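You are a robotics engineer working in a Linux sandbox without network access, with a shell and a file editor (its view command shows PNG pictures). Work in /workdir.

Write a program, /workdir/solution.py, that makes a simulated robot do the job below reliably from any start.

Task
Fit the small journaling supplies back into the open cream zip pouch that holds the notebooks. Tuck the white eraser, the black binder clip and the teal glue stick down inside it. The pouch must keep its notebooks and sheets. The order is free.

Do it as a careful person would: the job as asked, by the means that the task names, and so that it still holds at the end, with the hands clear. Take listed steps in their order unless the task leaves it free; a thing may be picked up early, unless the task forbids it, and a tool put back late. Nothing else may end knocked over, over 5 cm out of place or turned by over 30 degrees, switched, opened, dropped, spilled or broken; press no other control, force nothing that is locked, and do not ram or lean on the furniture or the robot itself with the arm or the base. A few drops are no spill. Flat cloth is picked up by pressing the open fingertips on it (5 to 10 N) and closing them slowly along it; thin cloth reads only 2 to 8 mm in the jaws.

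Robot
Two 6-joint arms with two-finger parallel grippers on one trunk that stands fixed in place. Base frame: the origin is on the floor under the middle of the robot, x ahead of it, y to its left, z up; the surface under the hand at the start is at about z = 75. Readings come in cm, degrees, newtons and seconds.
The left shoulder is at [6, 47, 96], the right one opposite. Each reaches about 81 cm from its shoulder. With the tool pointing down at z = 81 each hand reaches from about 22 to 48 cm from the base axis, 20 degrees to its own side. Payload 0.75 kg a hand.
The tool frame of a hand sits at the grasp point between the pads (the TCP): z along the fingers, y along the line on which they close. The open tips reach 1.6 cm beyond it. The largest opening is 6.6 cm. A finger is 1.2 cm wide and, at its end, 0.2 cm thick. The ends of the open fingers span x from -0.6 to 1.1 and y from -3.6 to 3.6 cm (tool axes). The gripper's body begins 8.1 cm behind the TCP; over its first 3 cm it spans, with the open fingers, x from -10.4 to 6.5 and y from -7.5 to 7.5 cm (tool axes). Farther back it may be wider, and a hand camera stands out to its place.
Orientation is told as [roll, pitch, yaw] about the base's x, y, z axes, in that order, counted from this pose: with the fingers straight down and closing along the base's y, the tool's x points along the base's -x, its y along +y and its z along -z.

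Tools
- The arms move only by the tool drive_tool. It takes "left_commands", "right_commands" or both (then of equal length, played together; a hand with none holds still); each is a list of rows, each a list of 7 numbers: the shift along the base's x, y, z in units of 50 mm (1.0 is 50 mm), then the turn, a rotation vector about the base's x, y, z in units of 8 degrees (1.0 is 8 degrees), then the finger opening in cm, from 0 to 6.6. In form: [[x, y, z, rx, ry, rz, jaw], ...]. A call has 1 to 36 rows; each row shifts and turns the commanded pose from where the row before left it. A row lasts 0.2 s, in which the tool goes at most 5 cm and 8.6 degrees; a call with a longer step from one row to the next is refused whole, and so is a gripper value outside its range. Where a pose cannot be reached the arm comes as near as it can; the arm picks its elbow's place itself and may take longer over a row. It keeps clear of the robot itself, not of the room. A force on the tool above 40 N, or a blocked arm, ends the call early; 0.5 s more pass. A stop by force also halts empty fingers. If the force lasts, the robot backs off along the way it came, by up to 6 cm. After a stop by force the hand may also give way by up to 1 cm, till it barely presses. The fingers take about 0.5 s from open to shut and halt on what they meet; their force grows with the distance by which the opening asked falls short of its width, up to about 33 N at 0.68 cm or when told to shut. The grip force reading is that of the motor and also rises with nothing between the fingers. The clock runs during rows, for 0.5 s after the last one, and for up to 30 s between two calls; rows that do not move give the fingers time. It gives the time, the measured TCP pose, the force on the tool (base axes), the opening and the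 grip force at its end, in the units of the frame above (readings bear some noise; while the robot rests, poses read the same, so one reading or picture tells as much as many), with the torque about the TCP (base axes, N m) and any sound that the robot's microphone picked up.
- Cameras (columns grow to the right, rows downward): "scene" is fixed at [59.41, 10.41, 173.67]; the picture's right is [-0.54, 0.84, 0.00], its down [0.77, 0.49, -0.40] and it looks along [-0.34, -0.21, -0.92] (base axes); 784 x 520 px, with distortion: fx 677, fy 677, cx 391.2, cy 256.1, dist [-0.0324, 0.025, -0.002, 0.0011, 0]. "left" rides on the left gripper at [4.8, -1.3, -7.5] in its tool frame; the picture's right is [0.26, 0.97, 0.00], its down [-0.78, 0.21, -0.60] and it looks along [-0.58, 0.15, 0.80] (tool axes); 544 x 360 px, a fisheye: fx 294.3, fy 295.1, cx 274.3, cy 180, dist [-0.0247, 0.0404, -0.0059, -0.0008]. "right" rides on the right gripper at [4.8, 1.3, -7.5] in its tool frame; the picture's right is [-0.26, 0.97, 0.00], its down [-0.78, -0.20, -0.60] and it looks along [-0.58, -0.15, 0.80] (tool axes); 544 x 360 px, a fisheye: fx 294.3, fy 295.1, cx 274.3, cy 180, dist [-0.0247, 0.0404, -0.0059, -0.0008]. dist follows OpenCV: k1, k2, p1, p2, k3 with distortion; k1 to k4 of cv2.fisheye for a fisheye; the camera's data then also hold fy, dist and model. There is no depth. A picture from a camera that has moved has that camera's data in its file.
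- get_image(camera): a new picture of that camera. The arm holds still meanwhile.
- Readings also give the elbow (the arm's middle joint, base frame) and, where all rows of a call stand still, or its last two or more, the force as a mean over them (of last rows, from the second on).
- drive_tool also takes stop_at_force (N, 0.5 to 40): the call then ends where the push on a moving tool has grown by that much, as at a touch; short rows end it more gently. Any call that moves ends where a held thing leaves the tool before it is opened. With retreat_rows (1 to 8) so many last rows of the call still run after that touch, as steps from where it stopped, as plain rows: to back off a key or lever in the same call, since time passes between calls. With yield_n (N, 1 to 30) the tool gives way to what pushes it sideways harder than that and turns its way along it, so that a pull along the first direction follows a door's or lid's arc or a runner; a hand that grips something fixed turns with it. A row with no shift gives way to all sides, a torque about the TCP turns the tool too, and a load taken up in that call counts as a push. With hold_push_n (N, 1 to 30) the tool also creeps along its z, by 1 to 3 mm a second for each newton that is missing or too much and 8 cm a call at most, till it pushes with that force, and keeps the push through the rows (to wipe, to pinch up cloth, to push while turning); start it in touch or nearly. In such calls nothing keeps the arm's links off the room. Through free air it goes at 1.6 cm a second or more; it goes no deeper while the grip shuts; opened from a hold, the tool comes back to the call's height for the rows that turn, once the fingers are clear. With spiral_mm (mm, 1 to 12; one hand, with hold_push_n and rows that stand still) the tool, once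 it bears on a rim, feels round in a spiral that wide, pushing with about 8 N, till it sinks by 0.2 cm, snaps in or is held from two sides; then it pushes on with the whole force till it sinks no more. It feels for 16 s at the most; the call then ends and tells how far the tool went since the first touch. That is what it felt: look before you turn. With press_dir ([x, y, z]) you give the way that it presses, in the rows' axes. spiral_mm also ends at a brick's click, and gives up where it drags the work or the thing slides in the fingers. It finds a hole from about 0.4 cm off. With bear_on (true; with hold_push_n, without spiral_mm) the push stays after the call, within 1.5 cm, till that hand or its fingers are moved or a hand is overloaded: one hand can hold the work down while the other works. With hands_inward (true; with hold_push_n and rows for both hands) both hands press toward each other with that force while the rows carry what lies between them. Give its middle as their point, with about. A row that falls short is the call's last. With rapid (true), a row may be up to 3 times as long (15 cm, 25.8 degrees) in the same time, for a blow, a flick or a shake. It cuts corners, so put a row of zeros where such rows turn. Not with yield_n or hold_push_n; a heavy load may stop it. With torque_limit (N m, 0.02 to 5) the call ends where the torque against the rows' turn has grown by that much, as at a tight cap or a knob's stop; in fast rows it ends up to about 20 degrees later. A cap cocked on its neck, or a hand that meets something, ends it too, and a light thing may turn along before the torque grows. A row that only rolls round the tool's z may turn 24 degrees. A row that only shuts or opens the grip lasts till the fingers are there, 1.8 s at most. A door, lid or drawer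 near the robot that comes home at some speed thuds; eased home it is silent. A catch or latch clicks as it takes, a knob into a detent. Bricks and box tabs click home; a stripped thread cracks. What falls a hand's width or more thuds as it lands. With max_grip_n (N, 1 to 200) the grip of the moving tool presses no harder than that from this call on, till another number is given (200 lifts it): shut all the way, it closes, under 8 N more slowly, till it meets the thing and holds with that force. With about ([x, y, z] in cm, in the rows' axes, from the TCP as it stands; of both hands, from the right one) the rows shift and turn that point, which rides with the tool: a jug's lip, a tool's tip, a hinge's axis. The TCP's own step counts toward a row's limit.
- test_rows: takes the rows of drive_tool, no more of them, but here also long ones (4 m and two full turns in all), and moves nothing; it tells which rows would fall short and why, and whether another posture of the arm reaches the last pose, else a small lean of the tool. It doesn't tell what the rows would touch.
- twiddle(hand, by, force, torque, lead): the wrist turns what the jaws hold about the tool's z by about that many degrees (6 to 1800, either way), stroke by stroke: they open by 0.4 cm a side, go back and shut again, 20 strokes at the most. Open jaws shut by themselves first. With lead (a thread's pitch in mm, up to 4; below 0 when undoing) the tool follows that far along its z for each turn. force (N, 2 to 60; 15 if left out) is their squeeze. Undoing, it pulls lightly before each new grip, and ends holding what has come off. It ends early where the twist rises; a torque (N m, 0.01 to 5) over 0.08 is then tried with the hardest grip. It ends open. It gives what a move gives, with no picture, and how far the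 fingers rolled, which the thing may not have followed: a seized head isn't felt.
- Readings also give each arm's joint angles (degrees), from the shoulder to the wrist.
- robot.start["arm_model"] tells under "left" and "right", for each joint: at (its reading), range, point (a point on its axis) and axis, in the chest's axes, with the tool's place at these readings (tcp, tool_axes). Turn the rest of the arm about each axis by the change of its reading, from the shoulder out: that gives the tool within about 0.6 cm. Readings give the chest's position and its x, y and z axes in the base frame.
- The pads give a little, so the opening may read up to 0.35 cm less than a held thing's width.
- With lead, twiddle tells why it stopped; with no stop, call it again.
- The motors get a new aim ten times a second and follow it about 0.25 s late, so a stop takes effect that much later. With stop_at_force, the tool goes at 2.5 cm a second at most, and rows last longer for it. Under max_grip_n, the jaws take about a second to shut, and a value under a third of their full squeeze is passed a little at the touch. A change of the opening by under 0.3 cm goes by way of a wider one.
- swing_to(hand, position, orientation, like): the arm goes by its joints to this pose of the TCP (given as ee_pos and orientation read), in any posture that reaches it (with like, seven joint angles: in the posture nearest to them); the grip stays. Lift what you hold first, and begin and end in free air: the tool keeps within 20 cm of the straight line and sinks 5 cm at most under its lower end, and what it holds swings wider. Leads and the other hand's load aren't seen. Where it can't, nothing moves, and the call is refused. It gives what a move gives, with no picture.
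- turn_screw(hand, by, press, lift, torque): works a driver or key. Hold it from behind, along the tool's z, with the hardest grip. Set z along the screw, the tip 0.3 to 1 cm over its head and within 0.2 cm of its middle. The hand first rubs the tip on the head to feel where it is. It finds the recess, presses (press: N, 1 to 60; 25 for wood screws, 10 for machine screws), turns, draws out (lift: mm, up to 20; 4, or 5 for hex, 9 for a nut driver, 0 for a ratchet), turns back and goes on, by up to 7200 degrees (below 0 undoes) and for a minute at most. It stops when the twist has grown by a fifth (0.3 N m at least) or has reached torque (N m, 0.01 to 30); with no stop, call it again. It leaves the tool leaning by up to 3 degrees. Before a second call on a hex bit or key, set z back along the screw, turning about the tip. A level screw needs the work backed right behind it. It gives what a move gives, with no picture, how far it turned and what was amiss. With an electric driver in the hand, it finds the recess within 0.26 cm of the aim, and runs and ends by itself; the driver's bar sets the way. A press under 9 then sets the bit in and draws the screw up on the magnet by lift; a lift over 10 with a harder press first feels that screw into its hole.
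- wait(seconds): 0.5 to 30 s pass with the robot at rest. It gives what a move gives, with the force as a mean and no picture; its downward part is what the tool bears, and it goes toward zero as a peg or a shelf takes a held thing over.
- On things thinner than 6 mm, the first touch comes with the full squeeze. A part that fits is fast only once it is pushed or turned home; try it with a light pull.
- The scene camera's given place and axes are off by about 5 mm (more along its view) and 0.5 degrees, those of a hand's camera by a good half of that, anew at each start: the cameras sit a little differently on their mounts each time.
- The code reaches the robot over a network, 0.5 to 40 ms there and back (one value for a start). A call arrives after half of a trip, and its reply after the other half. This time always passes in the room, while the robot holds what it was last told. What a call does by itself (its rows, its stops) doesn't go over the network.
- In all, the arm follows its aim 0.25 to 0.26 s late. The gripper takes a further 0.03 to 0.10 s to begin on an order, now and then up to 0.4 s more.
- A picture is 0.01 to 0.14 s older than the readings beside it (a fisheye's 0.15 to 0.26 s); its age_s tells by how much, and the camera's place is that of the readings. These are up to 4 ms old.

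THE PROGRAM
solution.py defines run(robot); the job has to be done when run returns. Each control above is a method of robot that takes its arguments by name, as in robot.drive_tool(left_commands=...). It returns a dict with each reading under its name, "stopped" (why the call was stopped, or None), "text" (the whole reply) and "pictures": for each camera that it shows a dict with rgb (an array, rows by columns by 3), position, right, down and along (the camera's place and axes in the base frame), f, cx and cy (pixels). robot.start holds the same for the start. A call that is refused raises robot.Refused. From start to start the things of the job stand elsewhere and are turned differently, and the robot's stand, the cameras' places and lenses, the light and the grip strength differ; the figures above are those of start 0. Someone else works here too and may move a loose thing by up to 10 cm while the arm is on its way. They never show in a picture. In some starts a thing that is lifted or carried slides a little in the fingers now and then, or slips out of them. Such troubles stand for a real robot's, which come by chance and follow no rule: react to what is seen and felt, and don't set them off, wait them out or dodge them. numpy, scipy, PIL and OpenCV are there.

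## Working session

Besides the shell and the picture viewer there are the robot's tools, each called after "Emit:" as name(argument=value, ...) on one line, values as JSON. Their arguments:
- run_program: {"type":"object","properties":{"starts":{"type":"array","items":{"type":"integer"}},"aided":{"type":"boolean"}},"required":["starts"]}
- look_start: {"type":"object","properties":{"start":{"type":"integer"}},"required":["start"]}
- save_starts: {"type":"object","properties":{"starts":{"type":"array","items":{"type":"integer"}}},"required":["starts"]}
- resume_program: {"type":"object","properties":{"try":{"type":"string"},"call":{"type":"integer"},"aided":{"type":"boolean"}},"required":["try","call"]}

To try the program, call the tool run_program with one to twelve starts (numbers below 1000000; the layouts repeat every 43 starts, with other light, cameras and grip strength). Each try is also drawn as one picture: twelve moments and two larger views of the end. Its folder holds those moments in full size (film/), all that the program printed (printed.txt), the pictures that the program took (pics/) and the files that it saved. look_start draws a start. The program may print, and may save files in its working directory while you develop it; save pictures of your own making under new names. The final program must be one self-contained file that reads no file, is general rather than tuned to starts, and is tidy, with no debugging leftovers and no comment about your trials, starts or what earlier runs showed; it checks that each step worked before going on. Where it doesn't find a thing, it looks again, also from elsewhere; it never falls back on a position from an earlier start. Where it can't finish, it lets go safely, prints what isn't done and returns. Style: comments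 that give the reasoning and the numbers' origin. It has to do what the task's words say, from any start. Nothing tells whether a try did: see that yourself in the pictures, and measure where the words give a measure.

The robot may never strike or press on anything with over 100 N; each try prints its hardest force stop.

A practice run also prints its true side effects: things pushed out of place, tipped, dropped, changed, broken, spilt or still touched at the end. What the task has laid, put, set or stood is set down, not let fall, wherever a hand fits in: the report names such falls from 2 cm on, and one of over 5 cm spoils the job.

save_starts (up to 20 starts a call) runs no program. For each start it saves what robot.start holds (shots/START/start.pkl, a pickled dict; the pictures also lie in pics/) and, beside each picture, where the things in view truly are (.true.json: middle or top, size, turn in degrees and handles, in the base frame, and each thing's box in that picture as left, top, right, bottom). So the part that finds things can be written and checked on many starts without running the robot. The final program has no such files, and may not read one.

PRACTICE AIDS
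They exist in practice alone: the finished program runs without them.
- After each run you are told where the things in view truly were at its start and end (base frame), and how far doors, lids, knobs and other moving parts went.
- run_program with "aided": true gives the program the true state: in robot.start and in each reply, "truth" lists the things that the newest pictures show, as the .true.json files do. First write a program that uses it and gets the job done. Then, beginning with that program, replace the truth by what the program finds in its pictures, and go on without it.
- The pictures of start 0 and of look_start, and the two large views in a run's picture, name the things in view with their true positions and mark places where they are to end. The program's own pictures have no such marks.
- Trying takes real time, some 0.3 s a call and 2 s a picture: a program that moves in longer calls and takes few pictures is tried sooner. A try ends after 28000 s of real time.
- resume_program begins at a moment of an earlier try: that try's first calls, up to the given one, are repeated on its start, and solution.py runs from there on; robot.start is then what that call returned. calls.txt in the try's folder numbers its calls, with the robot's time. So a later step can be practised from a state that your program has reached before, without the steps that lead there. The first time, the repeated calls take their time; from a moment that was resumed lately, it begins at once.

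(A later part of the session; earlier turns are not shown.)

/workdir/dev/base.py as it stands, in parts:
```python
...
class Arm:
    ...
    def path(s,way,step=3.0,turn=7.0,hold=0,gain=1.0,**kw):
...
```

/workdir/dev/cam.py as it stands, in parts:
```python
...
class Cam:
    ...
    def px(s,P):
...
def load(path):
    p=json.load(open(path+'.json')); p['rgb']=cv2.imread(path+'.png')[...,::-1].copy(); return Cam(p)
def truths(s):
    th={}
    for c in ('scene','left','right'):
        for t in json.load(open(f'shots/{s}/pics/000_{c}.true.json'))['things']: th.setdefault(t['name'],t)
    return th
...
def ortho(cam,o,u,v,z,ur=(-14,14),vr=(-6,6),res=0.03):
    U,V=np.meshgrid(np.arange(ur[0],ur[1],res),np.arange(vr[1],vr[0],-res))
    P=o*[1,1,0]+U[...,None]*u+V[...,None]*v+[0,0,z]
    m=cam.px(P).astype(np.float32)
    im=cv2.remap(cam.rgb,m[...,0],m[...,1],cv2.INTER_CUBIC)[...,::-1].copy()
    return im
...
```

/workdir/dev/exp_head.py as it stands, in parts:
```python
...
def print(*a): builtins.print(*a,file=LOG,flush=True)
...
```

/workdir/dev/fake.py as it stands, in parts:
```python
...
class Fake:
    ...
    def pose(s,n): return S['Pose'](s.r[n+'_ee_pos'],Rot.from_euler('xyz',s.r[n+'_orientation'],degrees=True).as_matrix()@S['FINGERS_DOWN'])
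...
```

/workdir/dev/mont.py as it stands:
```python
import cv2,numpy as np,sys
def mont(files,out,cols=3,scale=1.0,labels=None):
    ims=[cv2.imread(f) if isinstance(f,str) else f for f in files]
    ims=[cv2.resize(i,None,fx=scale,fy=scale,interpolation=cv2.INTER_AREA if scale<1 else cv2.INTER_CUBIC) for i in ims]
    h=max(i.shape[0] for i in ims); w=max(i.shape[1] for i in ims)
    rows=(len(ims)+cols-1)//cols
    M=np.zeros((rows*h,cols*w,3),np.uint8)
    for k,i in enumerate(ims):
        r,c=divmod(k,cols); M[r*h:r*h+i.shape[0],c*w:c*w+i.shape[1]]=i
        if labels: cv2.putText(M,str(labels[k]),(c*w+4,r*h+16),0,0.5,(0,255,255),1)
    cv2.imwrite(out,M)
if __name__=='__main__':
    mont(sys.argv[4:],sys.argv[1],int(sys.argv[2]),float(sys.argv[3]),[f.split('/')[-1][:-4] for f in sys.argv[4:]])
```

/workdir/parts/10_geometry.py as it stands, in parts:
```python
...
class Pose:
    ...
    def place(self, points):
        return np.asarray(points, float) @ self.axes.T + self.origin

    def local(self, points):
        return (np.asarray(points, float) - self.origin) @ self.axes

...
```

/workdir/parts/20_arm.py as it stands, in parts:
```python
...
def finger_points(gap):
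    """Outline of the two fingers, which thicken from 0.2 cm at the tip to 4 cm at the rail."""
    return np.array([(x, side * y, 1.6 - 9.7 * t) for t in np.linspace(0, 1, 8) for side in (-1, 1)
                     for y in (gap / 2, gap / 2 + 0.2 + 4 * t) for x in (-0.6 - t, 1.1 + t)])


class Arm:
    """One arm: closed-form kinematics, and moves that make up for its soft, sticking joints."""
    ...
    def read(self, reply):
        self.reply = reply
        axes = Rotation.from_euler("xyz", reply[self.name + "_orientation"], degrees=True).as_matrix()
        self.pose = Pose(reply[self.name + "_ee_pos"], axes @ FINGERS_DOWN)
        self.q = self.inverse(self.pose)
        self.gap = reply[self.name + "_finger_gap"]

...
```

Emit:
run_program(starts=[14,31,28,57,42], aided=true)

```text
start 14: the program ran to its end; ended at 120 s after 114 calls; force stops 0; side effects: none; picture: runs/017_start14/film.png
truly, at the start (base frame, cm): glue stick middle [30.0, 20.8, 79.8], turned -174.0 degrees; canvas zip pouch middle [57.1, -5.5, 80.8]; eraser middle [36.3, -0.7, 75.6], turned -151.0 degrees; binder clip middle [31.4, -25.8, 75.8], turned 80.0 degrees; sticker sheet middle [56.3, -7.9, 80.7], its own corners [[50.5, -7.3, 75.1], [62.0, -8.9, 75.1], [62.1, -8.5, 86.2], [50.6, -7.0, 86.2]], 10% lying open; white memo book cover middle [58.0, -3.3, 80.4], turned to -0.0 degrees (shut 0.0, open 180.0); sticker sheet middle [56.3, -7.8, 80.5], its own corners [[50.2, -7.1, 75.1], [62.3, -8.7, 75.1], [62.4, -8.5, 85.9], [50.3, -6.9, 85.9]], 10% lying open; black sticker album cover middle [57.9, -2.8, 80.0], turned to -0.0 degrees (shut 0.0, open 180.0); kraft card middle [56.6, -8.2, 80.7], its own corners [[52.2, -7.8, 75.1], [61.1, -8.9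, 75.1], [61.1, -8.5, 86.3], [52.2, -7.4, 86.3]], 12% lying open; black sticker album middle [57.9, -3.0, 79.9], turned -97.0 degrees; white memo book middle [57.9, -3.9, 80.3], turned -90.0 degrees; yellow notebook cover middle [57.8, -4.9, 80.7], turned to 0.0 degrees (shut 0.0, open 180.0); grey notebook cover middle [57.2, -6.2, 80.3], turned to -0.0 degrees (shut 0.0, open 180.0); yellow notebook middle [57.7, -5.6, 80.8], turned 82.0 degrees; grey notebook middle [57.0, -7.0, 80.2], turned 83.0 degrees; pen middle [46.0, -32.1, 76.0], turned -142.0 degrees
truly, at the end (base frame, cm): glue stick middle [48.8, -4.0, 81.0], turned -159.0 degrees; canvas zip pouch middle [56.9, -5.2, 80.6]; eraser middle [54.5, -2.0, 78.6], turned -10.0 degrees; binder clip middle [58.6, -2.8, 76.8], turned 172.0 degrees; pouch zip slider middle [65.8, -6.2, 87.4], turned 173.0 degrees; zip pull middle [65.6, -7.3, 86.9], turned to 25.0 degrees (shut 0.0, open 25.0); sticker sheet middle [56.3, -7.9, 80.7], its own corners [[50.5, -7.4, 75.1], [62.0, -8.9, 75.1], [62.1, -8.4, 86.2], [50.6, -6.9, 86.2]], 10% lying open; kraft card middle [56.6, -8.1, 80.7], its own corners [[52.2, -7.8, 75.1], [61.1, -8.9, 75.1], [61.1, -8.4, 86.3], [52.2, -7.3, 86.3]], 12% lying open; sticker sheet middle [56.3, -7.8, 80.5], its own corners [[50.2, -7.1, 75.1], [62.3, -8.7, 75.1], [62.4, -8.4, 85.9], [50.3, -6.9, 85.9]], 10% lying open; yellow notebook cover middle [57.8, -4.9, 80.7], turned to -0.0 degrees (shut 0.0, open 180.0); yellow notebook middle [57.8, -5.6, 80.8], turned 82.0 degrees; key ring middle [65.7, -8.4, 85.5], turned to -25.6 degrees (shut 0.0, open 120.0); grey notebook cover middle [57.2, -6.2, 80.3], turned to -0.0 degrees (shut 0.0, open 180.0); grey notebook middle [57.1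, -7.0, 80.2], turned 83.0 degrees; white memo book middle [57.9, -4.1, 80.3], turned -98.0 degrees; white memo book cover middle [58.0, -3.5, 80.4], turned to -0.0 degrees (shut 0.0, open 180.0)
truly, parts that move: white memo book cover turns from 0 (shut) to 180 (open) degrees: -0 at the start, -0 to -0 on the way, -0 at the end; black sticker album cover turns from 0 (shut) to 180 (open) degrees: -0 at the start, -0 to -0 on the way, -0 at the end; yellow notebook cover turns from 0 (shut) to 180 (open) degrees: 0 at the start, 0 to 0 on the way, -0 at the end; grey notebook cover turns from 0 (shut) to 180 (open) degrees: -0 at the start, -0 to -0 on the way, -0 at the end; zip pull turns from 0 (shut) to 25 (open) degrees: -5.5 at the start, -5.5 to 25 on the way, 25 at the end; key ring turns from 0 (shut) to 120 (open) degrees: -3.5 at the start, -28.9 to -3.5 on the way, -25.6 at the end; pink sticker book cover turns from 0 (shut) to 180 (open) degrees: -0 at the start, -0 to -0 on the way, -0 at the end; lobster clasp turns from 0 (shut) to 110 (open) degrees: -3.1 at the start, -3.1 to -3.1 on the way, -3.1 at the end

start 31: the program ran to its end; ended at 138 s after 121 calls; force stops 0; side effects: none; picture: runs/017_start31/film.png
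truly, at the start (base frame, cm): glue stick middle [45.3, 9.8, 79.8], turned 69.0 degrees; canvas zip pouch middle [57.1, -5.5, 80.8]; eraser middle [43.3, -8.3, 75.6], turned -151.0 degrees; binder clip middle [34.3, -27.1, 75.8], turned 114.0 degrees; pen middle [46.0, -32.1, 76.0], turned -142.0 degrees; white memo book cover middle [58.0, -3.3, 80.4], turned to -0.0 degrees (shut 0.0, open 180.0); black sticker album cover middle [57.9, -2.8, 80.0], turned to -0.0 degrees (shut 0.0, open 180.0); sticker sheet middle [56.3, -8.0, 80.7], its own corners [[50.5, -7.3, 75.1], [62.0, -8.9, 75.1], [62.1, -8.5, 86.2], [50.6, -7.0, 86.2]], 10% lying open; white memo book middle [57.9, -4.0, 80.3], turned -90.0 degrees; black sticker album middle [57.9, -3.1, 79.9], turned -97.0 degrees; sticker sheet middle [56.3, -7.8, 80.5], its own corners [[50.2, -7.1, 75.1], [62.3, -8.7, 75.1], [62.4, -8.5, 85.9], [50.3, -6.9, 85.9]], 10% lying open; yellow notebook cover middle [57.8, -4.9, 80.7], turned to 0.0 degrees (shut 0.0, open 180.0); grey notebook cover middle [57.1, -6.2, 80.3], turned to -0.0 degrees (shut 0.0, open 180.0); yellow notebook middle [57.7, -5.6, 80.8], turned 82.0 degrees; kraft card middle [56.6, -8.2, 80.7], its own corners [[52.2, -7.8, 75.1], [61.1, -8.9, 75.1], [61.1, -8.5, 86.3], [52.2, -7.4, 86.3]], 12% lying open; grey notebook middle [57.0, -7.0, 80.2], turned 83.0 degrees
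truly, at the end (base frame, cm): glue stick middle [48.8, -4.6, 80.6], turned 80.0 degrees; canvas zip pouch middle [56.9, -5.7, 80.6]; eraser middle [53.2, -8.2, 83.4], turned 155.0 degrees; binder clip middle [54.5, -8.6, 77.7], turned 168.0 degrees; kraft card middle [56.6, -8.0, 80.7], its own corners [[52.2, -7.4, 75.1], [61.1, -8.6, 75.1], [61.1, -8.5, 86.3], [52.2, -7.3, 86.3]], 13% lying open; sticker sheet middle [56.3, -7.8, 80.7], its own corners [[50.5, -7.1, 75.1], [62.0, -8.7, 75.1], [62.0, -8.5, 86.2], [50.5, -7.0, 86.2]], 9% lying open; sticker sheet middle [56.3, -7.8, 80.5], its own corners [[50.2, -7.0, 75.1], [62.3, -8.6, 75.1], [62.3, -8.5, 85.9], [50.2, -6.9, 85.9]], 9% lying open; zip pull middle [65.6, -8.0, 86.8], turned to 25.0 degrees (shut 0.0, open 25.0); pouch zip slider middle [65.9, -6.9, 87.4], turned 168.0 degrees; grey notebook middle [57.0, -7.1, 80.2], turned 84.0 degrees; grey notebook cover middle [57.1, -6.2, 80.3], turned to -0.0 degrees (shut 0.0, open 180.0); key ring middle [65.6, -8.9, 85.2], turned to -21.0 degrees (shut 0.0, open 120.0); yellow notebook middle [57.8, -5.7, 80.8], turned 71.0 degrees; yellow notebook cover middle [57.9, -5.0, 80.7], turned to -0.0 degrees (shut 0.0, open 180.0); white memo book middle [57.5, -4.2, 80.3], turned 101.0 degrees; white memo book cover middle [57.6, -3.6, 80.4], turned to -0.0 degrees (shut 0.0, open 180.0)
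truly, parts that move: white memo book cover turns from 0 (shut) to 180 (open) degrees: -0 at the start, -0 to -0 on the way, -0 at the end; black sticker album cover turns from 0 (shut) to 180 (open) degrees: -0 at the start, -0 to -0 on the way, -0 at the end; yellow notebook cover turns from 0 (shut) to 180 (open) degrees: 0 at the start, 0 to 0 on the way, -0 at the end; grey notebook cover turns from 0 (shut) to 180 (open) degrees: -0 at the start, -0 to -0 on the way, -0 at the end; pink sticker book cover turns from 0 (shut) to 180 (open) degrees: -0 at the start, -0 to -0 on the way, -0 at the end; zip pull turns from 0 (shut) to 25 (open) degrees: -5.5 at the start, -5.5 to 25 on the way, 25 at the end; key ring turns from 0 (shut) to 120 (open) degrees: -3.5 at the start, -29.9 to -3.1 on the way, -21 at the end; lobster clasp turns from 0 (shut) to 110 (open) degrees: -17.2 at the start, -17.5 to -8.3 on the way, -8.3 at the end

start 28: the program ran to its end; ended at 136 s after 119 calls; force stops 0; side effects: none; picture: runs/017_start28/film.png
truly, at the start (base frame, cm): glue stick middle [44.3, 38.4, 79.8], turned -56.0 degrees; canvas zip pouch middle [57.1, 4.5, 80.8]; eraser middle [24.3, 8.4, 75.6], turned -148.0 degrees; binder clip middle [37.3, -3.4, 75.8], turned 101.0 degrees; sticker sheet middle [56.3, 2.1, 80.7], its own corners [[50.5, 2.7, 75.1], [62.0, 1.1, 75.1], [62.1, 1.5, 86.2], [50.6, 3.0, 86.2]], 10% lying open; sticker sheet middle [56.3, 2.2, 80.5], its own corners [[50.2, 2.9, 75.1], [62.3, 1.3, 75.1], [62.4, 1.5, 85.9], [50.3, 3.1, 85.9]], 10% lying open; kraft card middle [56.6, 1.8, 80.7], its own corners [[52.2, 2.2, 75.1], [61.1, 1.1, 75.1], [61.1, 1.5, 86.3], [52.2, 2.6, 86.3]], 12% lying open;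 pen middle [46.0, -22.1, 76.0], turned -142.0 degrees; grey notebook middle [57.0, 3.0, 80.2], turned 83.0 degrees; pink sticker book cover middle [49.4, -18.4, 75.5], turned to -0.0 degrees (shut 0.0, open 180.0); grey notebook cover middle [57.2, 3.8, 80.3], turned to -0.0 degrees (shut 0.0, open 180.0); pink sticker book middle [49.3, -18.3, 75.2], turned -45.0 degrees; yellow notebook middle [57.7, 4.4, 80.8], turned 82.0 degrees; yellow notebook cover middle [57.8, 5.1, 80.7], turned to 0.0 degrees (shut 0.0, open 180.0); mesh pen pouch middle [48.2, -23.5, 76.5]; brush pen middle [48.7, -22.7, 76.1], turned 43.0 degrees
truly, at the end (base frame, cm): glue stick middle [48.8, 5.6, 80.9], turned -145.0 degrees; canvas zip pouch middle [56.9, 4.3, 80.6]; pouch zip slider middle [65.9, 3.3, 87.4], turned 168.0 degrees; zip pull middle [65.6, 2.3, 86.8], turned to 25.0 degrees (shut 0.0, open 25.0); yellow notebook cover middle [57.9, 5.2, 80.7], turned to -0.0 degrees (shut 0.0, open 180.0); sticker sheet middle [56.3, 2.4, 80.7], its own corners [[50.6, 3.3, 75.1], [62.1, 1.6, 75.1], [62.1, 1.6, 86.2], [50.6, 3.3, 86.2]], 9% lying open; sticker sheet middle [56.3, 2.5, 80.5], its own corners [[50.3, 3.4, 75.1], [62.3, 1.6, 75.1], [62.3, 1.7, 85.9], [50.3, 3.4, 85.9]], 9% lying open; yellow notebook middle [57.8, 4.5, 80.8], turned 80.0 degrees; kraft card middle [56.5, 1.6, 80.7], its own corners [[52.0, 2.0, 75.1], [61.0, 1.8, 75.1], [60.9, 1.4, 86.3], [52.0, 1.7, 86.3]], 17% lying open; grey notebook cover middle [57.1, 4.1, 80.3], turned to -0.0 degrees (shut 0.0, open 180.0); white memo book cover middle [57.9, 6.6, 80.4], turned to -0.0 degrees (shut 0.0, open 180.0); white memo book middle [57.8, 6.0, 80.3], turned 79.0 degrees; grey notebook middle [57.0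, 3.2, 80.2], turned 84.0 degrees; key ring middle [65.7, 1.3, 85.2], turned to -22.2 degrees (shut 0.0, open 120.0); black sticker album middle [58.0, 6.8, 79.9], turned 118.0 degrees; lobster clasp middle [66.0, 0.8, 83.0], turned to -9.1 degrees (shut 0.0, open 110.0)
truly, parts that move: pink sticker book cover turns from 0 (shut) to 180 (open) degrees: -0 at the start, -0 to -0 on the way, -0 at the end; grey notebook cover turns from 0 (shut) to 180 (open) degrees: -0 at the start, -0 to -0 on the way, -0 at the end; yellow notebook cover turns from 0 (shut) to 180 (open) degrees: 0 at the start, 0 to 0 on the way, -0 at the end; black sticker album cover turns from 0 (shut) to 180 (open) degrees: -0 at the start, -0 to -0 on the way, 0 at the end; white memo book cover turns from 0 (shut) to 180 (open) degrees: -0 at the start, -0 to -0 on the way, -0 at the end; zip pull turns from 0 (shut) to 25 (open) degrees: -5.5 at the start, -5.5 to 25 on the way, 25 at the end; key ring turns from 0 (shut) to 120 (open) degrees: -3.5 at the start, -29.2 to -2.2 on the way, -22.2 at the end; lobster clasp turns from 0 (shut) to 110 (open) degrees: -9.1 at the start, -9.1 to -9.1 on the way, -9.1 at the end

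start 57: the program ran to its end; ended at 121 s after 113 calls; force stops 1, the hardest at 40 N; side effects: none; picture: runs/017_start57/film.png
truly, at the start (base frame, cm): glue stick middle [30.0, 20.8, 79.8], turned -174.0 degrees; canvas zip pouch middle [57.1, -5.5, 80.8]; eraser middle [36.3, -0.7, 75.6], turned -151.0 degrees; binder clip middle [31.4, -25.8, 75.8], turned 80.0 degrees; pen middle [46.0, -32.1, 76.0], turned -142.0 degrees; pink sticker book cover middle [49.4, -28.4, 75.5], turned to -0.0 degrees (shut 0.0, open 180.0); mesh pen pouch middle [48.2, -33.5, 76.5]; pink sticker book middle [49.3, -28.3, 75.2], turned -45.0 degrees; brush pen middle [48.7, -32.7, 76.1], turned 43.0 degrees; highlighter middle [50.9, -33.7, 76.5], turned 43.0 degrees; sticker sheet middle [56.3, -8.0, 80.7], its own corners [[50.5, -7.3, 75.1], [62.0, -8.9, 75.1], [62.1, -8.5, 86.2], [50.6, -7.0, 86.2]], 10% lying open; kraft card middle [56.6, -8.2, 80.7], its own corners [[52.2, -7.8, 75.1], [61.1, -8.9, 75.1], [61.1, -8.5, 86.3], [52.2, -7.4, 86.3]], 12% lying open; sticker sheet middle [56.3, -7.8, 80.5], its own corners [[50.2, -7.1, 75.1], [62.3, -8.7, 75.1], [62.4, -8.5, 85.9], [50.3, -6.9, 85.9]], 10% lying open; pen middle [51.2, -36.0, 76.1], turned -137.0 degrees; grey notebook middle [57.0, -7.0, 80.2], turned 83.0 degrees; grey notebook cover middle [57.1, -6.2, 80.3], turned to -0.0 degrees (shut 0.0, open 180.0)
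truly, at the end (base frame, cm): glue stick middle [48.8, -4.5, 81.0], turned -154.0 degrees; canvas zip pouch middle [56.9, -5.8, 80.6]; eraser middle [56.8, -8.4, 78.6], turned -8.0 degrees; binder clip middle [52.6, -8.2, 77.4], turned 179.0 degrees; kraft card middle [56.5, -9.3, 80.7], its own corners [[52.2, -8.1, 75.1], [61.1, -9.3, 75.1], [61.0, -9.3, 86.2], [52.1, -8.8, 86.2]], 17% lying open; sticker sheet middle [56.3, -7.7, 80.7], its own corners [[50.5, -7.0, 75.1], [62.0, -8.5, 75.1], [62.1, -8.5, 86.2], [50.6, -6.9, 86.2]], 9% lying open; zip pull middle [65.5, -7.8, 86.7], turned to 25.0 degrees (shut 0.0, open 25.0); sticker sheet middle [56.3, -7.7, 80.5], its own corners [[50.3, -6.9, 75.1], [62.3, -8.5, 75.1], [62.4, -8.4, 85.9], [50.3, -6.8, 85.9]], 9% lying open; pouch zip slider middle [65.7, -6.8, 87.3], turned 168.0 degrees; grey notebook middle [57.0, -7.0, 80.2], turned 84.0 degrees; key ring middle [65.5, -8.9, 85.1], turned to -30.6 degrees (shut 0.0, open 120.0); grey notebook cover middle [57.2, -6.1, 80.3], turned to -0.0 degrees (shut 0.0, open 180.0); yellow notebook middle [57.8, -5.6, 80.8], turned 81.0 degrees; yellow notebook cover middle [57.9, -4.9, 80.7], turned to -0.0 degrees (shut 0.0, open 180.0); white memo book middle [57.8, -4.1, 80.3], turned -98.0 degrees; white memo book cover middle [57.9, -3.5, 80.4], turned to -0.0 degrees (shut 0.0, open 180.0)
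truly, parts that move: pink sticker book cover turns from 0 (shut) to 180 (open) degrees: -0 at the start, -0 to -0 on the way, -0 at the end; grey notebook cover turns from 0 (shut) to 180 (open) degrees: -0 at the start, -0 to -0 on the way, -0 at the end; white memo book cover turns from 0 (shut) to 180 (open) degrees: -0 at the start, -0 to -0 on the way, -0 at the end; yellow notebook cover turns from 0 (shut) to 180 (open) degrees: 0 at the start, 0 to 0 on the way, -0 at the end; zip pull turns from 0 (shut) to 25 (open) degrees: -5.5 at the start, -5.5 to 25 on the way, 25 at the end; key ring turns from 0 (shut) to 120 (open) degrees: -3.5 at the start, -33 to -3.5 on the way, -30.6 at the end; black sticker album cover turns from 0 (shut) to 180 (open) degrees: -0 at the start, -0 to -0 on the way, -0 at the end; lobster clasp turns from 0 (shut) to 110 (open) degrees: -18.9 at the start, -18.9 to -15.7 on the way, -15.7 at the end

start 42: the program ran to its end; ended at 153 s after 130 calls; force stops 1, the hardest at 64 N; side effects: none; picture: runs/017_start42/film.png
truly, at the start (base frame, cm): glue stick middle [42.7, 21.6, 79.8], turned -51.0 degrees; canvas zip pouch middle [57.1, -5.5, 80.8]; eraser middle [30.9, -5.4, 75.6], turned 53.0 degrees; binder clip middle [20.7, -11.7, 75.8], turned 127.0 degrees; sticker sheet middle [56.3, -7.9, 80.7], its own corners [[50.5, -7.3, 75.1], [62.0, -8.9, 75.1], [62.1, -8.5, 86.2], [50.6, -7.0, 86.2]], 10% lying open; sticker sheet middle [56.3, -7.8, 80.5], its own corners [[50.2, -7.1, 75.1], [62.3, -8.7, 75.1], [62.4, -8.5, 85.9], [50.3, -6.9, 85.9]], 10% lying open; kraft card middle [56.6, -8.2, 80.7], its own corners [[52.2, -7.8, 75.1], [61.1, -8.9, 75.1], [61.1, -8.5, 86.3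], [52.2, -7.4, 86.3]], 12% lying open; grey notebook middle [57.0, -7.0, 80.2], turned 83.0 degrees; grey notebook cover middle [57.2, -6.2, 80.3], turned to -0.0 degrees (shut 0.0, open 180.0); yellow notebook middle [57.7, -5.6, 80.8], turned 82.0 degrees; yellow notebook cover middle [57.8, -4.9, 80.7], turned to 0.0 degrees (shut 0.0, open 180.0); white memo book middle [57.9, -3.9, 80.3], turned -90.0 degrees; pen middle [46.0, -32.1, 76.0], turned -142.0 degrees; white memo book cover middle [58.0, -3.3, 80.4], turned to -0.0 degrees (shut 0.0, open 180.0); pink sticker book cover middle [49.4, -28.4, 75.5], turned to -0.0 degrees (shut 0.0, open 180.0); pink sticker book middle [49.3, -28.3, 75.2], turned -45.0 degrees
truly, at the end (base frame, cm): glue stick middle [48.9, -4.1, 80.8], turned -126.0 degrees; canvas zip pouch middle [56.9, -5.2, 80.6]; eraser middle [57.5, -2.4, 78.6], turned -174.0 degrees; binder clip middle [54.5, -2.3, 77.8], turned 173.0 degrees; pouch zip slider middle [65.7, -6.2, 87.4], turned 176.0 degrees; zip pull middle [65.5, -7.3, 86.9], turned to 25.0 degrees (shut 0.0, open 25.0); yellow notebook cover middle [57.9, -5.0, 80.7], turned to -0.0 degrees (shut 0.0, open 180.0); sticker sheet middle [56.3, -7.9, 80.7], its own corners [[50.5, -7.4, 75.1], [62.0, -8.9, 75.1], [62.1, -8.4, 86.2], [50.6, -6.9, 86.2]], 10% lying open; kraft card middle [56.6, -8.1, 80.7], its own corners [[52.2, -7.8, 75.1], [61.1, -8.9, 75.1], [61.1, -8.4, 86.3], [52.2, -7.3, 86.3]], 12% lying open; sticker sheet middle [56.3, -7.8, 80.5], its own corners [[50.2, -7.1, 75.1], [62.3, -8.7, 75.1], [62.4, -8.4, 85.9], [50.3, -6.9, 85.9]], 10% lying open; yellow notebook middle [57.8, -5.6, 80.8], turned 82.0 degrees; grey notebook cover middle [57.1, -6.2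, 80.3], turned to -0.0 degrees (shut 0.0, open 180.0); white memo book cover middle [57.9, -3.5, 80.4], turned to -0.0 degrees (shut 0.0, open 180.0); white memo book middle [57.8, -4.2, 80.3], turned -99.0 degrees; grey notebook middle [57.0, -7.0, 80.2], turned 83.0 degrees; key ring middle [65.7, -8.4, 85.5], turned to -22.9 degrees (shut 0.0, open 120.0)
truly, parts that move: grey notebook cover turns from 0 (shut) to 180 (open) degrees: -0 at the start, -0 to -0 on the way, -0 at the end; yellow notebook cover turns from 0 (shut) to 180 (open) degrees: 0 at the start, 0 to 0 on the way, -0 at the end; white memo book cover turns from 0 (shut) to 180 (open) degrees: -0 at the start, -0 to -0 on the way, -0 at the end; pink sticker book cover turns from 0 (shut) to 180 (open) degrees: -0 at the start, -0 to -0 on the way, -0 at the end; black sticker album cover turns from 0 (shut) to 180 (open) degrees: -0 at the start, -0 to -0 on the way, -0 at the end; zip pull turns from 0 (shut) to 25 (open) degrees: -5.5 at the start, -5.5 to 25 on the way, 25 at the end; key ring turns from 0 (shut) to 120 (open) degrees: -3.5 at the start, -29.6 to -3.2 on the way, -22.9 at the end
```

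```bash
cd /workdir && for s in 14 31 28 57 42; do echo "== $s"; cat runs/017_start$s/log.txt | grep -v '^(\|^off\|^take\|^relayed' | sed 's/\[7[45].[019], [0-9.]*\]//g; s/  */ /g' | cut -c1-130 ; done
```

```text
== 14
R+
glue stick left 60 50 [ 43. 43. 50. 27. 43. 144.] -161.0 1 [90.9, 100.6]
END gl -8.4,0.1,81.0 t0 [76.2, 85.9] | ca -0.2,0.1,80.7 t 87.7 | 37.4
moved
binder clip right 86 50 [ 31. 32. 77. 51. 45. 104.] 165.0 92 [90.0, 95.6]
 (0,2.45,86.7) lag0.0 bi u0.2 v2.4 z89.3 t90 | kr-2.6 gr-1.5 ye-0.0 wh1.6
 (0,2.45,84.0) lag-0.3 bi u-0.3 v2.4 z86.3 t91 | kr-2.6 gr-1.5 ye-0.0 wh1.6 bl2.5
 (0,2.65,83) lag0.4 bi u0.2 v2.9 z86.0 t91 | kr-2.6 gr-1.5 ye-0.0 wh1.6 bl2.5
 (0,2.84,82.2) lag-0.3 bi u-0.3 v2.7 z84.5 t90 | kr-2.6 gr-1.5 ye-0.0 wh1.6 bl2.5
 (0,3.10,81.4) lag0.4 bi u0.3 v3.4 z84.4 t91 | kr-2.6 gr-1.5 ye-0.0 wh1.6 bl2.6
END bi 1.0,2.9,77.6 t80 [74.5, 80.7] | gl -8.4,0.1,81.0 t0 [76.2, 85.9] | ca -0.1,0.2,80.6 t 87.7 | 86.8
bi u1.0 v2.9 z77.6 t80 | kr-2.7 gr-1.5 ye-0.0 wh1.5
eraser right 86 50 [ 31. 32. 76. 51. 46. 105.] -74.0 98 [89.3, 95.8]
 (-3.2,3.05,86.7) lag-0.1 bi u1.0 v3.0 z77.6 t79 | er u-3.1 v3.0 z89.7 t98 | kr-2.6 gr-1.5 ye-0.0 wh1.6
 (-3.2,3.05,84.0) lag-0.3 bi u0.8 v2.9 z77.4 t79 | er u-3.4 v3.0 z86.8 t98 | kr-2.6 gr-1.5 ye-0.0 wh1.5 bl2.4
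 (-3.2,3.06,83) lag0.3 bi u0.8 v2.9 z77.4 t79 | er u-3.0 v3.2 z86.4 t99 | kr-2.6 gr-1.5 ye-0.0 wh1.5 bl2.4
 (-3.2,3.08,82.2) lag-0.2 bi u0.8 v2.9 z77.4 t80 | er u-3.2 v3.0 z85.1 t98 | kr-2.9 gr-1.6 ye-0.2 wh1.4 bl2.2
 (-3.2,3.10,81.4) lag0.3 bi u0.8 v2.9 z77.4 t79 | er u-3.1 v3.2 z84.8 t99 | kr-2.7 gr-1.5 ye-0.0 wh1.5 bl2.4
END bi 1.1,2.9,76.8 t85 [74.3, 79.4] | er -3.0,3.1,78.6 t91 [75.3, 81.8] | gl -8.4,0.4,81.0 t5 [76.0, 86.0] | ca -0.2,0.3,80.6 t 8
bi u1.1 v2.9 z76.8 t85 | er u-3.0 v3.1 z78.6 t91 | kr-2.6 gr-1.5 ye-0.0 wh1.5
== 31
R-
glue stick left 60 50 [ 43. 42. 50. 27. 44. 144.] 80.0 8 [91.6, 101.7]
END gl -8.4,-0.0,80.7 t2 [75.8, 85.6] | er -13.3,-4.6,75.6 t0 | ca -0.2,-0.0,80.6 t 87.7 | 35.7
binder clip right 86 50 [ 31. 32. 76. 51. 46. 105.] 170.0 90 [91.0, 96.4]
 (0,-3.75,86.7) lag0.1 bi u-0.1 v-3.6 z89.6 t90 | kr-2.7 gr-1.5 ye-0.1 wh1.5
 (0,-3.75,84.6) lag-0.5 bi u-0.1 v-3.9 z86.9 t90 | kr-2.7 gr-1.6 ye-0.1 wh1.5
 (0,-3.55,83) lag0.3 bi u0.0 v-3.3 z86.2 t90 | kr-2.5 gr-1.6 ye-0.1 wh1.5
 (0,-3.36,82.2) lag-0.2 bi u-0.1 v-3.4 z84.8 t90 | kr-2.5 gr-1.6 ye-0.1 wh1.4 bl2.4
 (0,-3.10,81.4) lag0.3 bi u0.2 v-2.8 z84.5 t90 | kr-2.1 gr-1.2 ye0.3 wh1.7 bl2.6
END bi -2.2,-3.4,77.8 t87 | er -13.3,-4.6,75.6 t0 | gl -8.4,-0.1,80.6 t5 [75.6, 85.5] | ca -0.2,-0.1,80.6 t 87.8 | 104.5
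bi u-2.2 v-3.4 z77.8 t87 | kr-2.5 gr-1.5 ye-0.0 wh1.4
eraser right 86 50 [ 31. 32. 76. 51. 46. 104.] 86.0 89 [90.3, 96.5]
 (-3.2,-3.05,86.7) lag0.1 bi u-2.2 v-3.5 z77.7 t88 | er u-3.2 v-3.1 z90.0 t89 | kr-2.5 gr-1.5 ye-0.1 wh1.3
 (-3.2,-3.05,84.6) lag-0.2 bi u-2.2 v-3.5 z77.7 t88 | er u-3.4 v-3.1 z87.6 t90 | kr-2.5 gr-1.5 ye-0.1 wh1.3 bl2.4
 (-3.2,-3.06,83) lag-0.1 bi u-2.2 v-3.5 z77.7 t88 | er u-3.2 v-3.2 z86.2 t89 | kr-2.5 gr-1.5 ye-0.1 wh1.3 bl2.4
 (-3.2,-3.08,82.2) lag-0.0 bi u-2.2 v-3.5 z77.7 t88 | er u-3.2 v-3.1 z85.4 t90 | kr-2.5 gr-1.5 ye-0.1 wh1.3 bl2.3
 (-3.2,-3.10,81.4) lag0.0 bi u-2.2 v-3.4 z77.7 t87 | er u-3.2 v-3.1 z84.7 t90 | kr-2.4 gr-1.5 ye-0.1 wh1.3 bl2.3
END bi -2.2,-3.4,77.7 t89 | er -3.5,-3.2,83.4 t89 [80.2, 86.6] | gl -8.3,-0.2,80.6 t5 [75.6, 85.5] | ca -0.2,-0.2,80.6 t 87.8 | 13
bi u-2.2 v-3.4 z77.7 t89 | er u-3.5 v-3.2 z83.4 t89 | kr-2.5 gr-1.6 ye-0.1 wh1.3
== 28
L-
glue stick left 60 50 [ 35. 28. 75. 41. 39. 124.] -146.0 2 [90.4, 100.3]
END gl -8.3,0.2,80.7 t0 | ca -0.2,-0.0,80.6 t 87.7 | 40.7
binder clip left 86 50 [28. 39. 64. 51. 64. 95.] -12.0 91 [91.5, 97.1]
 (0,-2.45,86.7) lag-0.1 bi u-0.1 v-2.2 z89.2 t90 | kr-2.7 gr-1.5 ye-0.0 wh1.5
 (0,-2.45,84.6) lag-1.4 bi u-0.5 v-2.5 z85.9 t90 | kr-3.2 gr-1.4 ye0.1 wh1.6 bl2.5
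 (0,-2.65,83) lag0.4 bi u-0.0 v-2.8 z86.1 t90 | kr-3.4 gr-1.5 ye-0.0 wh1.5 bl2.4
 (0,-2.84,82.2) lag1.2 bi u-0.1 v-2.5 z86.0 t90 | kr-3.2 gr-1.6 ye-0.1 wh1.4 bl2.4
END bi 0.8,-2.6,77.9 t83 [74.8, 80.9] | gl -8.4,-0.0,80.9 t4 | ca -0.2,-0.1,80.6 t 87.8 | 101.7
bi u0.8 v-2.6 z77.9 t83 | kr-3.5 gr-1.2 ye0.2 wh1.6
eraser left 86 50 [28. 39. 64. 52. 63. 95.] -55.0 93 [89.1, 95.5]
 (-3.2,-3.05,86.7) lag0.0 bi u0.8 v-2.6 z77.9 t83 | er u-3.0 v-3.0 z89.8 t93 | kr-3.6 gr-1.2 ye0.2 wh1.6 bl2.4
 (-3.2,-3.05,84.6) lag-0.4 bi u-1.7 v-2.2 z76.7 t85 | er u-3.7 v-2.9 z87.3 t93 | kr-2.9 gr-1.2 ye0.2 wh1.6 bl2.4
 (-3.2,-3.06,83) lag0.4 bi u-1.7 v-2.2 z76.7 t85 | er u-3.0 v-3.2 z86.6 t93 | kr-3.0 gr-1.2 ye0.2 wh1.6 bl2.4
 (-3.2,-3.08,82.2) lag-0.7 bi u-1.8 v-2.3 z76.6 t86 | er u-3.5 v-2.9 z84.7 t93 | kr-2.8 gr-1.2 ye0.2 wh1.6 bl2.4
 (-3.2,-3.10,81.4) lag0.6 bi u-1.8 v-2.3 z76.6 t86 | er u-2.9 v-3.2 z85.2 t93 | kr-2.9 gr-1.3 ye0.1 wh1.6 bl2.4
END bi -2.1,-2.3,76.7 t87 [74.7, 78.7] | gl -8.4,-0.0,80.9 t4 | ca -0.2,-0.2,80.6 t 87.8 | 136.4
bi u-2.1 v-2.3 z76.7 t87 | kr-3.0 gr-1.3 ye0.1 wh1.6 bl2.4
== 57
R-e
glue stick left 60 50 [ 43. 43. 49. 27. 44. 144.] -162.0 3 [90.6, 100.4]
END gl -8.4,0.2,81.0 t1 [76.1, 85.9] | ca -0.2,-0.0,80.7 t 87.7 | 37.0
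moved
eraser right 86 50 [ 31. 32. 76. 51. 46. 104.] -4.0 89 [90.2, 96.6]
 (0,-3.05,86.7) lag-0.1 er u0.0 v-3.0 z89.8 t89 | kr-2.7 gr-1.5 ye-0.1 wh1.5
 (0,-3.05,84.6) lag0.1 er u-0.1 v-3.2 z87.8 t89 | kr-3.0 gr-1.5 ye-0.1 wh1.4
 (0,-3.06,83) lag-0.2 er u-0.1 v-3.1 z86.0 t89 | kr-3.5 gr-1.5 ye-0.1 wh1.4
 (0,-3.08,82.2) lag-0.1 er u-0.1 v-3.1 z85.3 t89 | kr-3.6 gr-1.6 ye-0.1 wh1.4
 (0,-3.10,81.4) lag0.2 er u-0.1 v-3.1 z84.8 t89 | kr-4.2 gr-1.6 ye-0.1 wh1.4
END er 0.3,-2.9,78.6 t90 [75.4, 81.9] | gl -8.4,0.1,81.0 t0 [76.2, 85.9] | ca -0.2,-0.2,80.6 t 87.8 | 82.5
er u0.3 v-2.9 z78.6 t90 | kr-3.5 gr-1.5 ye-0.0
binder clip right 86 50 [ 31. 32. 76. 51. 46. 105.] 165.0 86 [89.7, 95.3]
 (-3.2,-3.75,86.7) lag0.1 bi u-3.2 v-3.8 z89.5 t87 | er u0.3 v-2.9 z78.6 t90 | kr-3.5 gr-1.5 ye-0.0 wh1.5
 (-3.2,-3.75,84.6) lag-0.3 bi u-3.4 v-4.0 z87.1 t87 | er u0.2 v-2.9 z78.6 t90 | kr-3.6 gr-1.5 ye-0.1 wh1.5 bl2.4
 (-3.2,-3.55,83) lag0.2 bi u-3.2 v-3.4 z85.9 t87 | er u0.2 v-2.9 z78.6 t90 | kr-3.5 gr-1.5 ye-0.1 wh1.5 bl2.4
 (-3.2,-3.36,82.2) lag-0.3 bi u-3.5 v-3.5 z84.7 t87 | er u0.1 v-2.9 z78.6 t90 | kr-3.7 gr-1.5 ye-0.1 wh1.4 bl2.4
 (-3.2,-3.10,81.4) lag0.4 bi u-3.1 v-2.9 z84.5 t87 | er u0.1 v-2.9 z78.6 t90 | kr-3.9 gr-1.4 ye-0.0 wh1.5 bl2.5
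END bi -4.1,-3.3,77.4 t91 [74.4, 80.3] | er 0.1,-2.9,78.6 t90 [75.3, 81.8] | gl -8.4,-0.1,81.0 t2 [76.1, 85.9] | ca -0.2,-0.3,80.6
bi u-4.1 v-3.3 z77.4 t91 | er u0.1 v-2.9 z78.6 t90 | kr-3.8 gr-1.5 ye-0.0 wh1.5
== 42
R+e
glue stick left 60 50 [ 43. 43. 49. 27. 44. 144.] -118.0 2 [90.5, 100.3]
END gl -8.4,0.2,80.9 t1 [76.0, 85.8] | ca -0.2,-0.0,80.7 t 87.7 | 41.2
eraser right 86 50 [ 31. 32. 76. 51. 46. 104.] 159.0 89 [89.2, 95.6]
 (0,3.05,86.7) lag-0.2 er u-0.1 v2.9 z89.5 t89 | kr-2.6 ye-0.0 wh1.5
 (0,3.05,84.0) lag0.8 er u-0.1 v3.1 z87.9 t90 | kr-2.6 gr-1.5 ye-0.0 wh1.6 bl2.6
 (0,3.45,86.7) lag-0.2 er u-0.2 v3.5 z89.6 t89 | kr-2.6 ye-0.0 wh1.5 bl2.5
 (0,3.45,84.0) lag-0.1 er u-0.2 v3.2 z86.9 t89 | kr-2.7 gr-1.6 ye-0.1 wh1.4 bl2.4
 (0,3.34,83) lag0.2 er u0.2 v3.5 z86.2 t90 | kr-2.6 gr-1.5 ye-0.0 wh1.5 bl2.5
 (0,3.24,82.2) lag-0.2 er u-0.2 v3.2 z85.0 t89 | kr-2.7 gr-1.6 ye-0.1 wh1.4 bl2.3
 (0,3.10,81.4) lag-0.2 er u-0.1 v3.0 z84.2 t89 | kr-2.9 gr-1.8 ye-0.3 wh1.2 bl2.1
END er -0.0,3.1,78.7 t90 [75.6, 81.8] | gl -8.3,0.3,80.8 t1 [76.0, 85.7] | ca -0.2,0.2,80.6 t 87.7 | 109.6
er u-0.0 v3.1 z78.7 t90 | kr-2.6 gr-1.5 ye-0.0 wh1.4
binder clip right 86 50 [ 32. 32. 76. 51. 46. 104.] 169.0 89 [90.3, 95.7]
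 (-3.2,2.45,86.7) lag-0.0 bi u-3.2 v2.4 z89.4 t89 | er u-0.0 v3.1 z78.7 t90 | kr-2.6 gr-1.5 ye-0.0 wh1.4 bl2.3
 (-3.2,2.45,84.0) lag-0.2 bi u-3.5 v2.3 z86.4 t89 | er u-0.0 v3.1 z78.7 t90 | kr-2.6 gr-1.5 ye-0.0 wh1.4 bl2.3
 (-3.2,2.65,83) lag0.2 bi u-2.9 v2.7 z85.8 t89 | er u-0.0 v3.1 z78.7 t90 | kr-2.6 gr-1.5 ye-0.0 wh1.4 bl2.3
 (-3.2,2.84,82.2) lag-0.2 bi u-3.5 v2.6 z84.7 t89 | er u-0.0 v3.1 z78.7 t90 | kr-2.6 gr-1.5 ye-0.0 wh1.4 bl2.3
 (-3.2,3.10,81.4) lag0.3 bi u-2.8 v3.1 z84.3 t89 | er u-0.0 v3.1 z78.7 t90 | kr-2.6 gr-1.5 ye-0.0 wh1.4 bl2.3
END bi -3.0,2.8,77.8 t76 | er -0.0,3.1,78.6 t90 [75.5, 81.8] | gl -8.3,0.3,80.8 t0 [76.0, 85.7] | ca -0.2,0.3,80.6 t 87.7 | 152.9
bi u-3.0 v2.8 z77.8 t76 | er u-0.0 v3.1 z78.6 t90 | kr-2.6 gr-1.5 ye-0.0 wh1.4
```

```bash
cd /workdir && python - <<'E'
import sys,glob; sys.path.insert(0,'dev')
from cam import *
from mont import mont
ims=[];lab=[]
for s in range(0,48):
    cam=load(f'shots/{s}/pics/000_scene'); T=truths(s)
    for n,z in (('eraser',76),('binder clip',76),('glue stick',80)):
        ims.append(ortho(cam,np.array(T[n]['centre']),np.array([1,0,0]),np.array([0,1,0]),z,(-6,6),(-6,6),.11)); lab.append(s if n=='eraser' else '')
mont(ims,'view/m.png',15,1,lab)
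E
```

```text
(no output)
```

View /workdir/view/m.png

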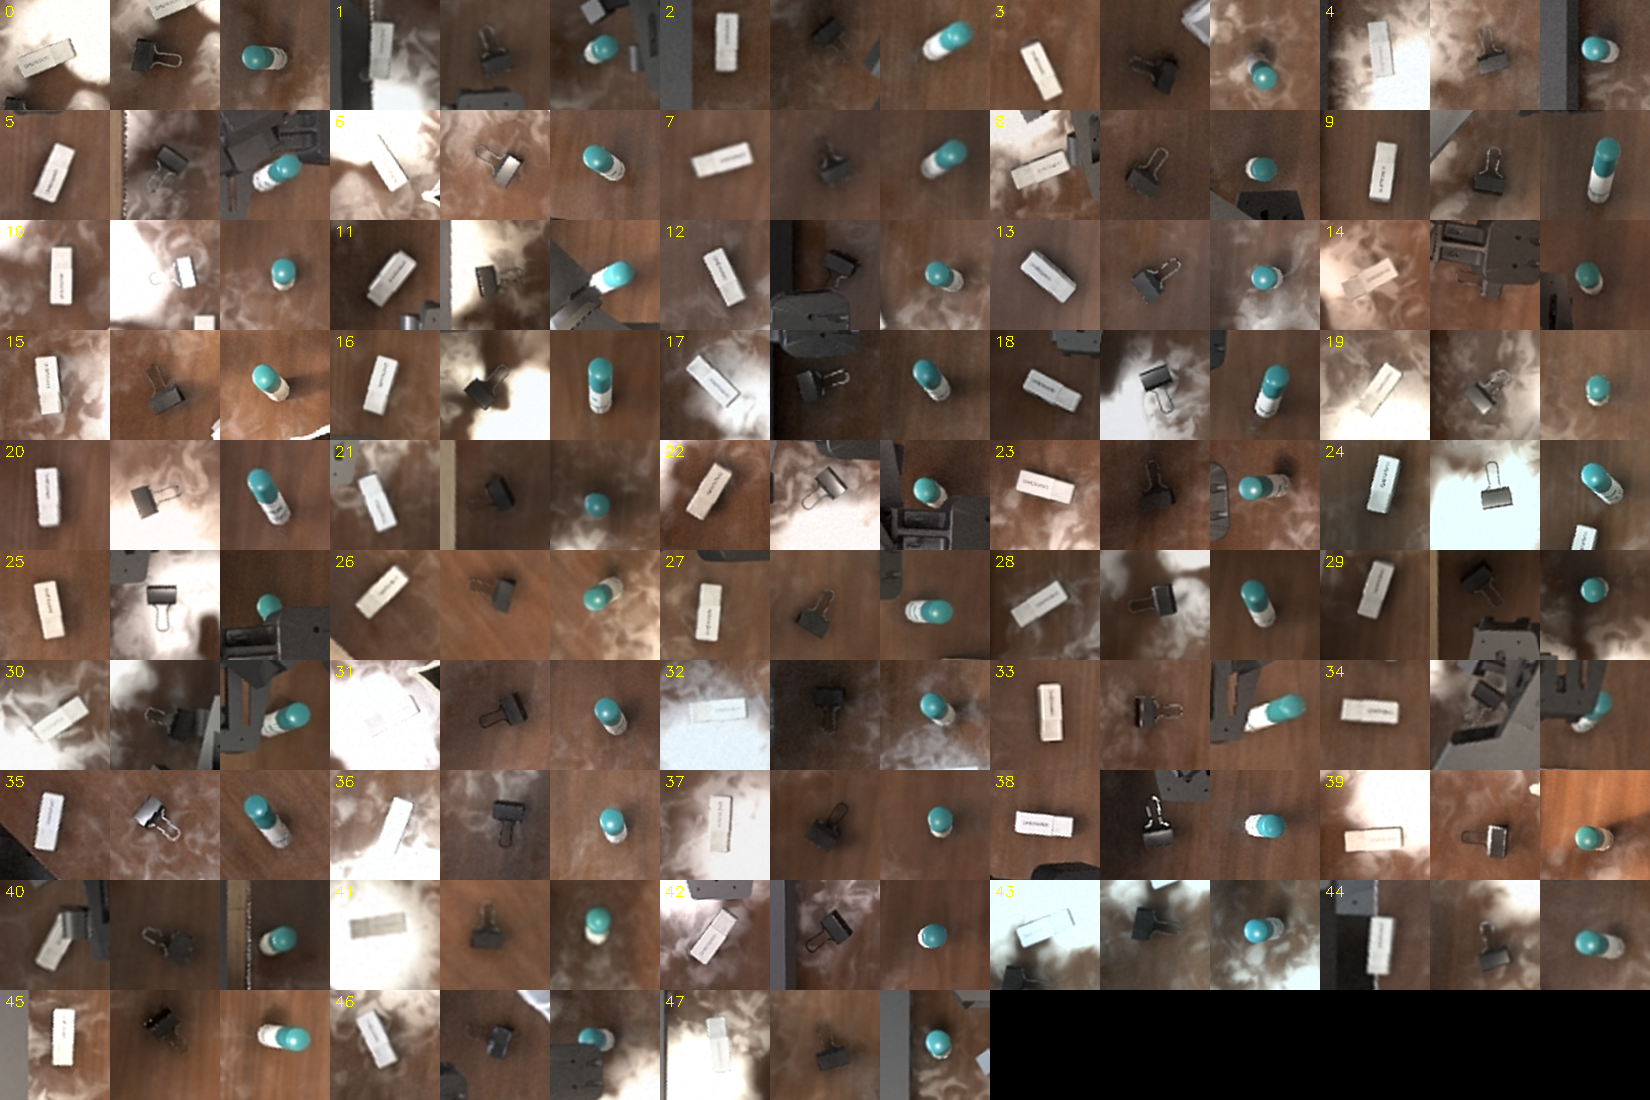

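```bash
cd /workdir && cat runs/017_start14/pics/009_left.json 2>/dev/null || ls runs/017_start14/pics | head -20; python - <<'E'
import pickle,numpy as np
st=pickle.load(open('/workdir/shots/3/start.pkl','rb')); print(st.keys()); print({k:(v if k!='rgb' else v.shape) for k,v in st['pictures']['left'].items()})
E
```

```text
{"position": [30.85, 23.15, 97.72], "right": [-0.9246, -0.3263, 0.1966], "down": [-0.3647, 0.9073, -0.209], "along": [-0.1102, -0.265, -0.9579], "f": 294.3, "cx": 274.3, "cy": 180.0, "fy": 295.1, "dist": [-0.0247, 0.0404, -0.0059, -0.0008], "model": "fisheye", "age_s": 0.19}dict_keys(['stopped', 'text', 'time_s', 'left_ee_pos', 'left_orientation', 'left_contact_force', 'left_ft_torque', 'left_finger_gap', 'left_grip_force', 'left_joint angles', 'left_elbow', 'right_ee_pos', 'right_orientation', 'right_contact_force', 'right_ft_torque', 'right_finger_gap', 'right_grip_force', 'right_joint angles', 'right_elbow', 'chest position', 'chest axes', 'pictures', 'arm_model'])
{'position': array([ 34.94,  45.68, 111.2 ]), 'right': array([-0.2559,  0.9667,  0.0045]), 'down': array([0.7817, 0.2042, 0.5892]), 'along': array([ 0.5686,  0.1544, -0.808 ]), 'f': 294.3, 'cx': 274.3, 'cy': 180.0, 'fy': 295.1, 'dist': array([-0.0247,  0.0404, -0.0059, -0.0008]), 'model': 'fisheye', 'age_s': 0.237, 'rgb': (360, 544, 3)}
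```

```bash
cd /workdir && python - <<'E'
import sys,glob; sys.path.insert(0,'dev')
from cam import *
from mont import mont
exec(open('parts/10_geometry.py').read()+open('parts/20_arm.py').read())
# mean picture of the left camera over many starts, with tool-frame points drawn
ims=[]
for name,side in (('left',1),('right',-1)):
    S=[];P=[]
    for s in range(60):
        st=pickle.load(open(f'shots/{s}/start.pkl','rb'))
        class R: start=st
        a=Arm(R,name); c=Cam(st['pictures'][name]); P.append(np.r_[a.pose.local(c.c),(c.M@a.pose.axes).ravel(),c.f,c.pp])
        if s in (3,8,14):
            im=cv2.resize((255*(c.rgb[...,::-1]/255.)**.55).astype(np.uint8),None,fx=1,fy=1)
            for p in c.px(a.pose.place(finger_points(6.6))): cv2.circle(im,tuple(p.round().astype(int)),2,(0,0,255),-1)
            ims.append(im)
    P=np.array(P); print(P.mean(0).round(2),P.std(0).round(2))
mont(ims,'view/m.png',3,1)
E
```

```text
[ 4.830e+00 -1.280e+00 -7.530e+00  2.600e-01  9.700e-01 -0.000e+00
 -7.800e-01  2.100e-01 -6.000e-01 -5.800e-01  1.500e-01  8.000e-01
  2.943e+02  2.951e+02  2.743e+02  1.800e+02] [0.1  0.1  0.02 0.   0.   0.   0.   0.   0.   0.   0.   0.   0.   0.
 0.   0.  ]
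[ 4.820e+00  1.280e+00 -7.560e+00 -2.600e-01  9.700e-01  0.000e+00
 -7.800e-01 -2.100e-01 -6.000e-01 -5.800e-01 -1.500e-01  8.000e-01
  2.943e+02  2.951e+02  2.743e+02  1.800e+02] [0.03 0.03 0.02 0.   0.   0.   0.   0.   0.   0.   0.   0.   0.   0.
 0.   0.  ]
```

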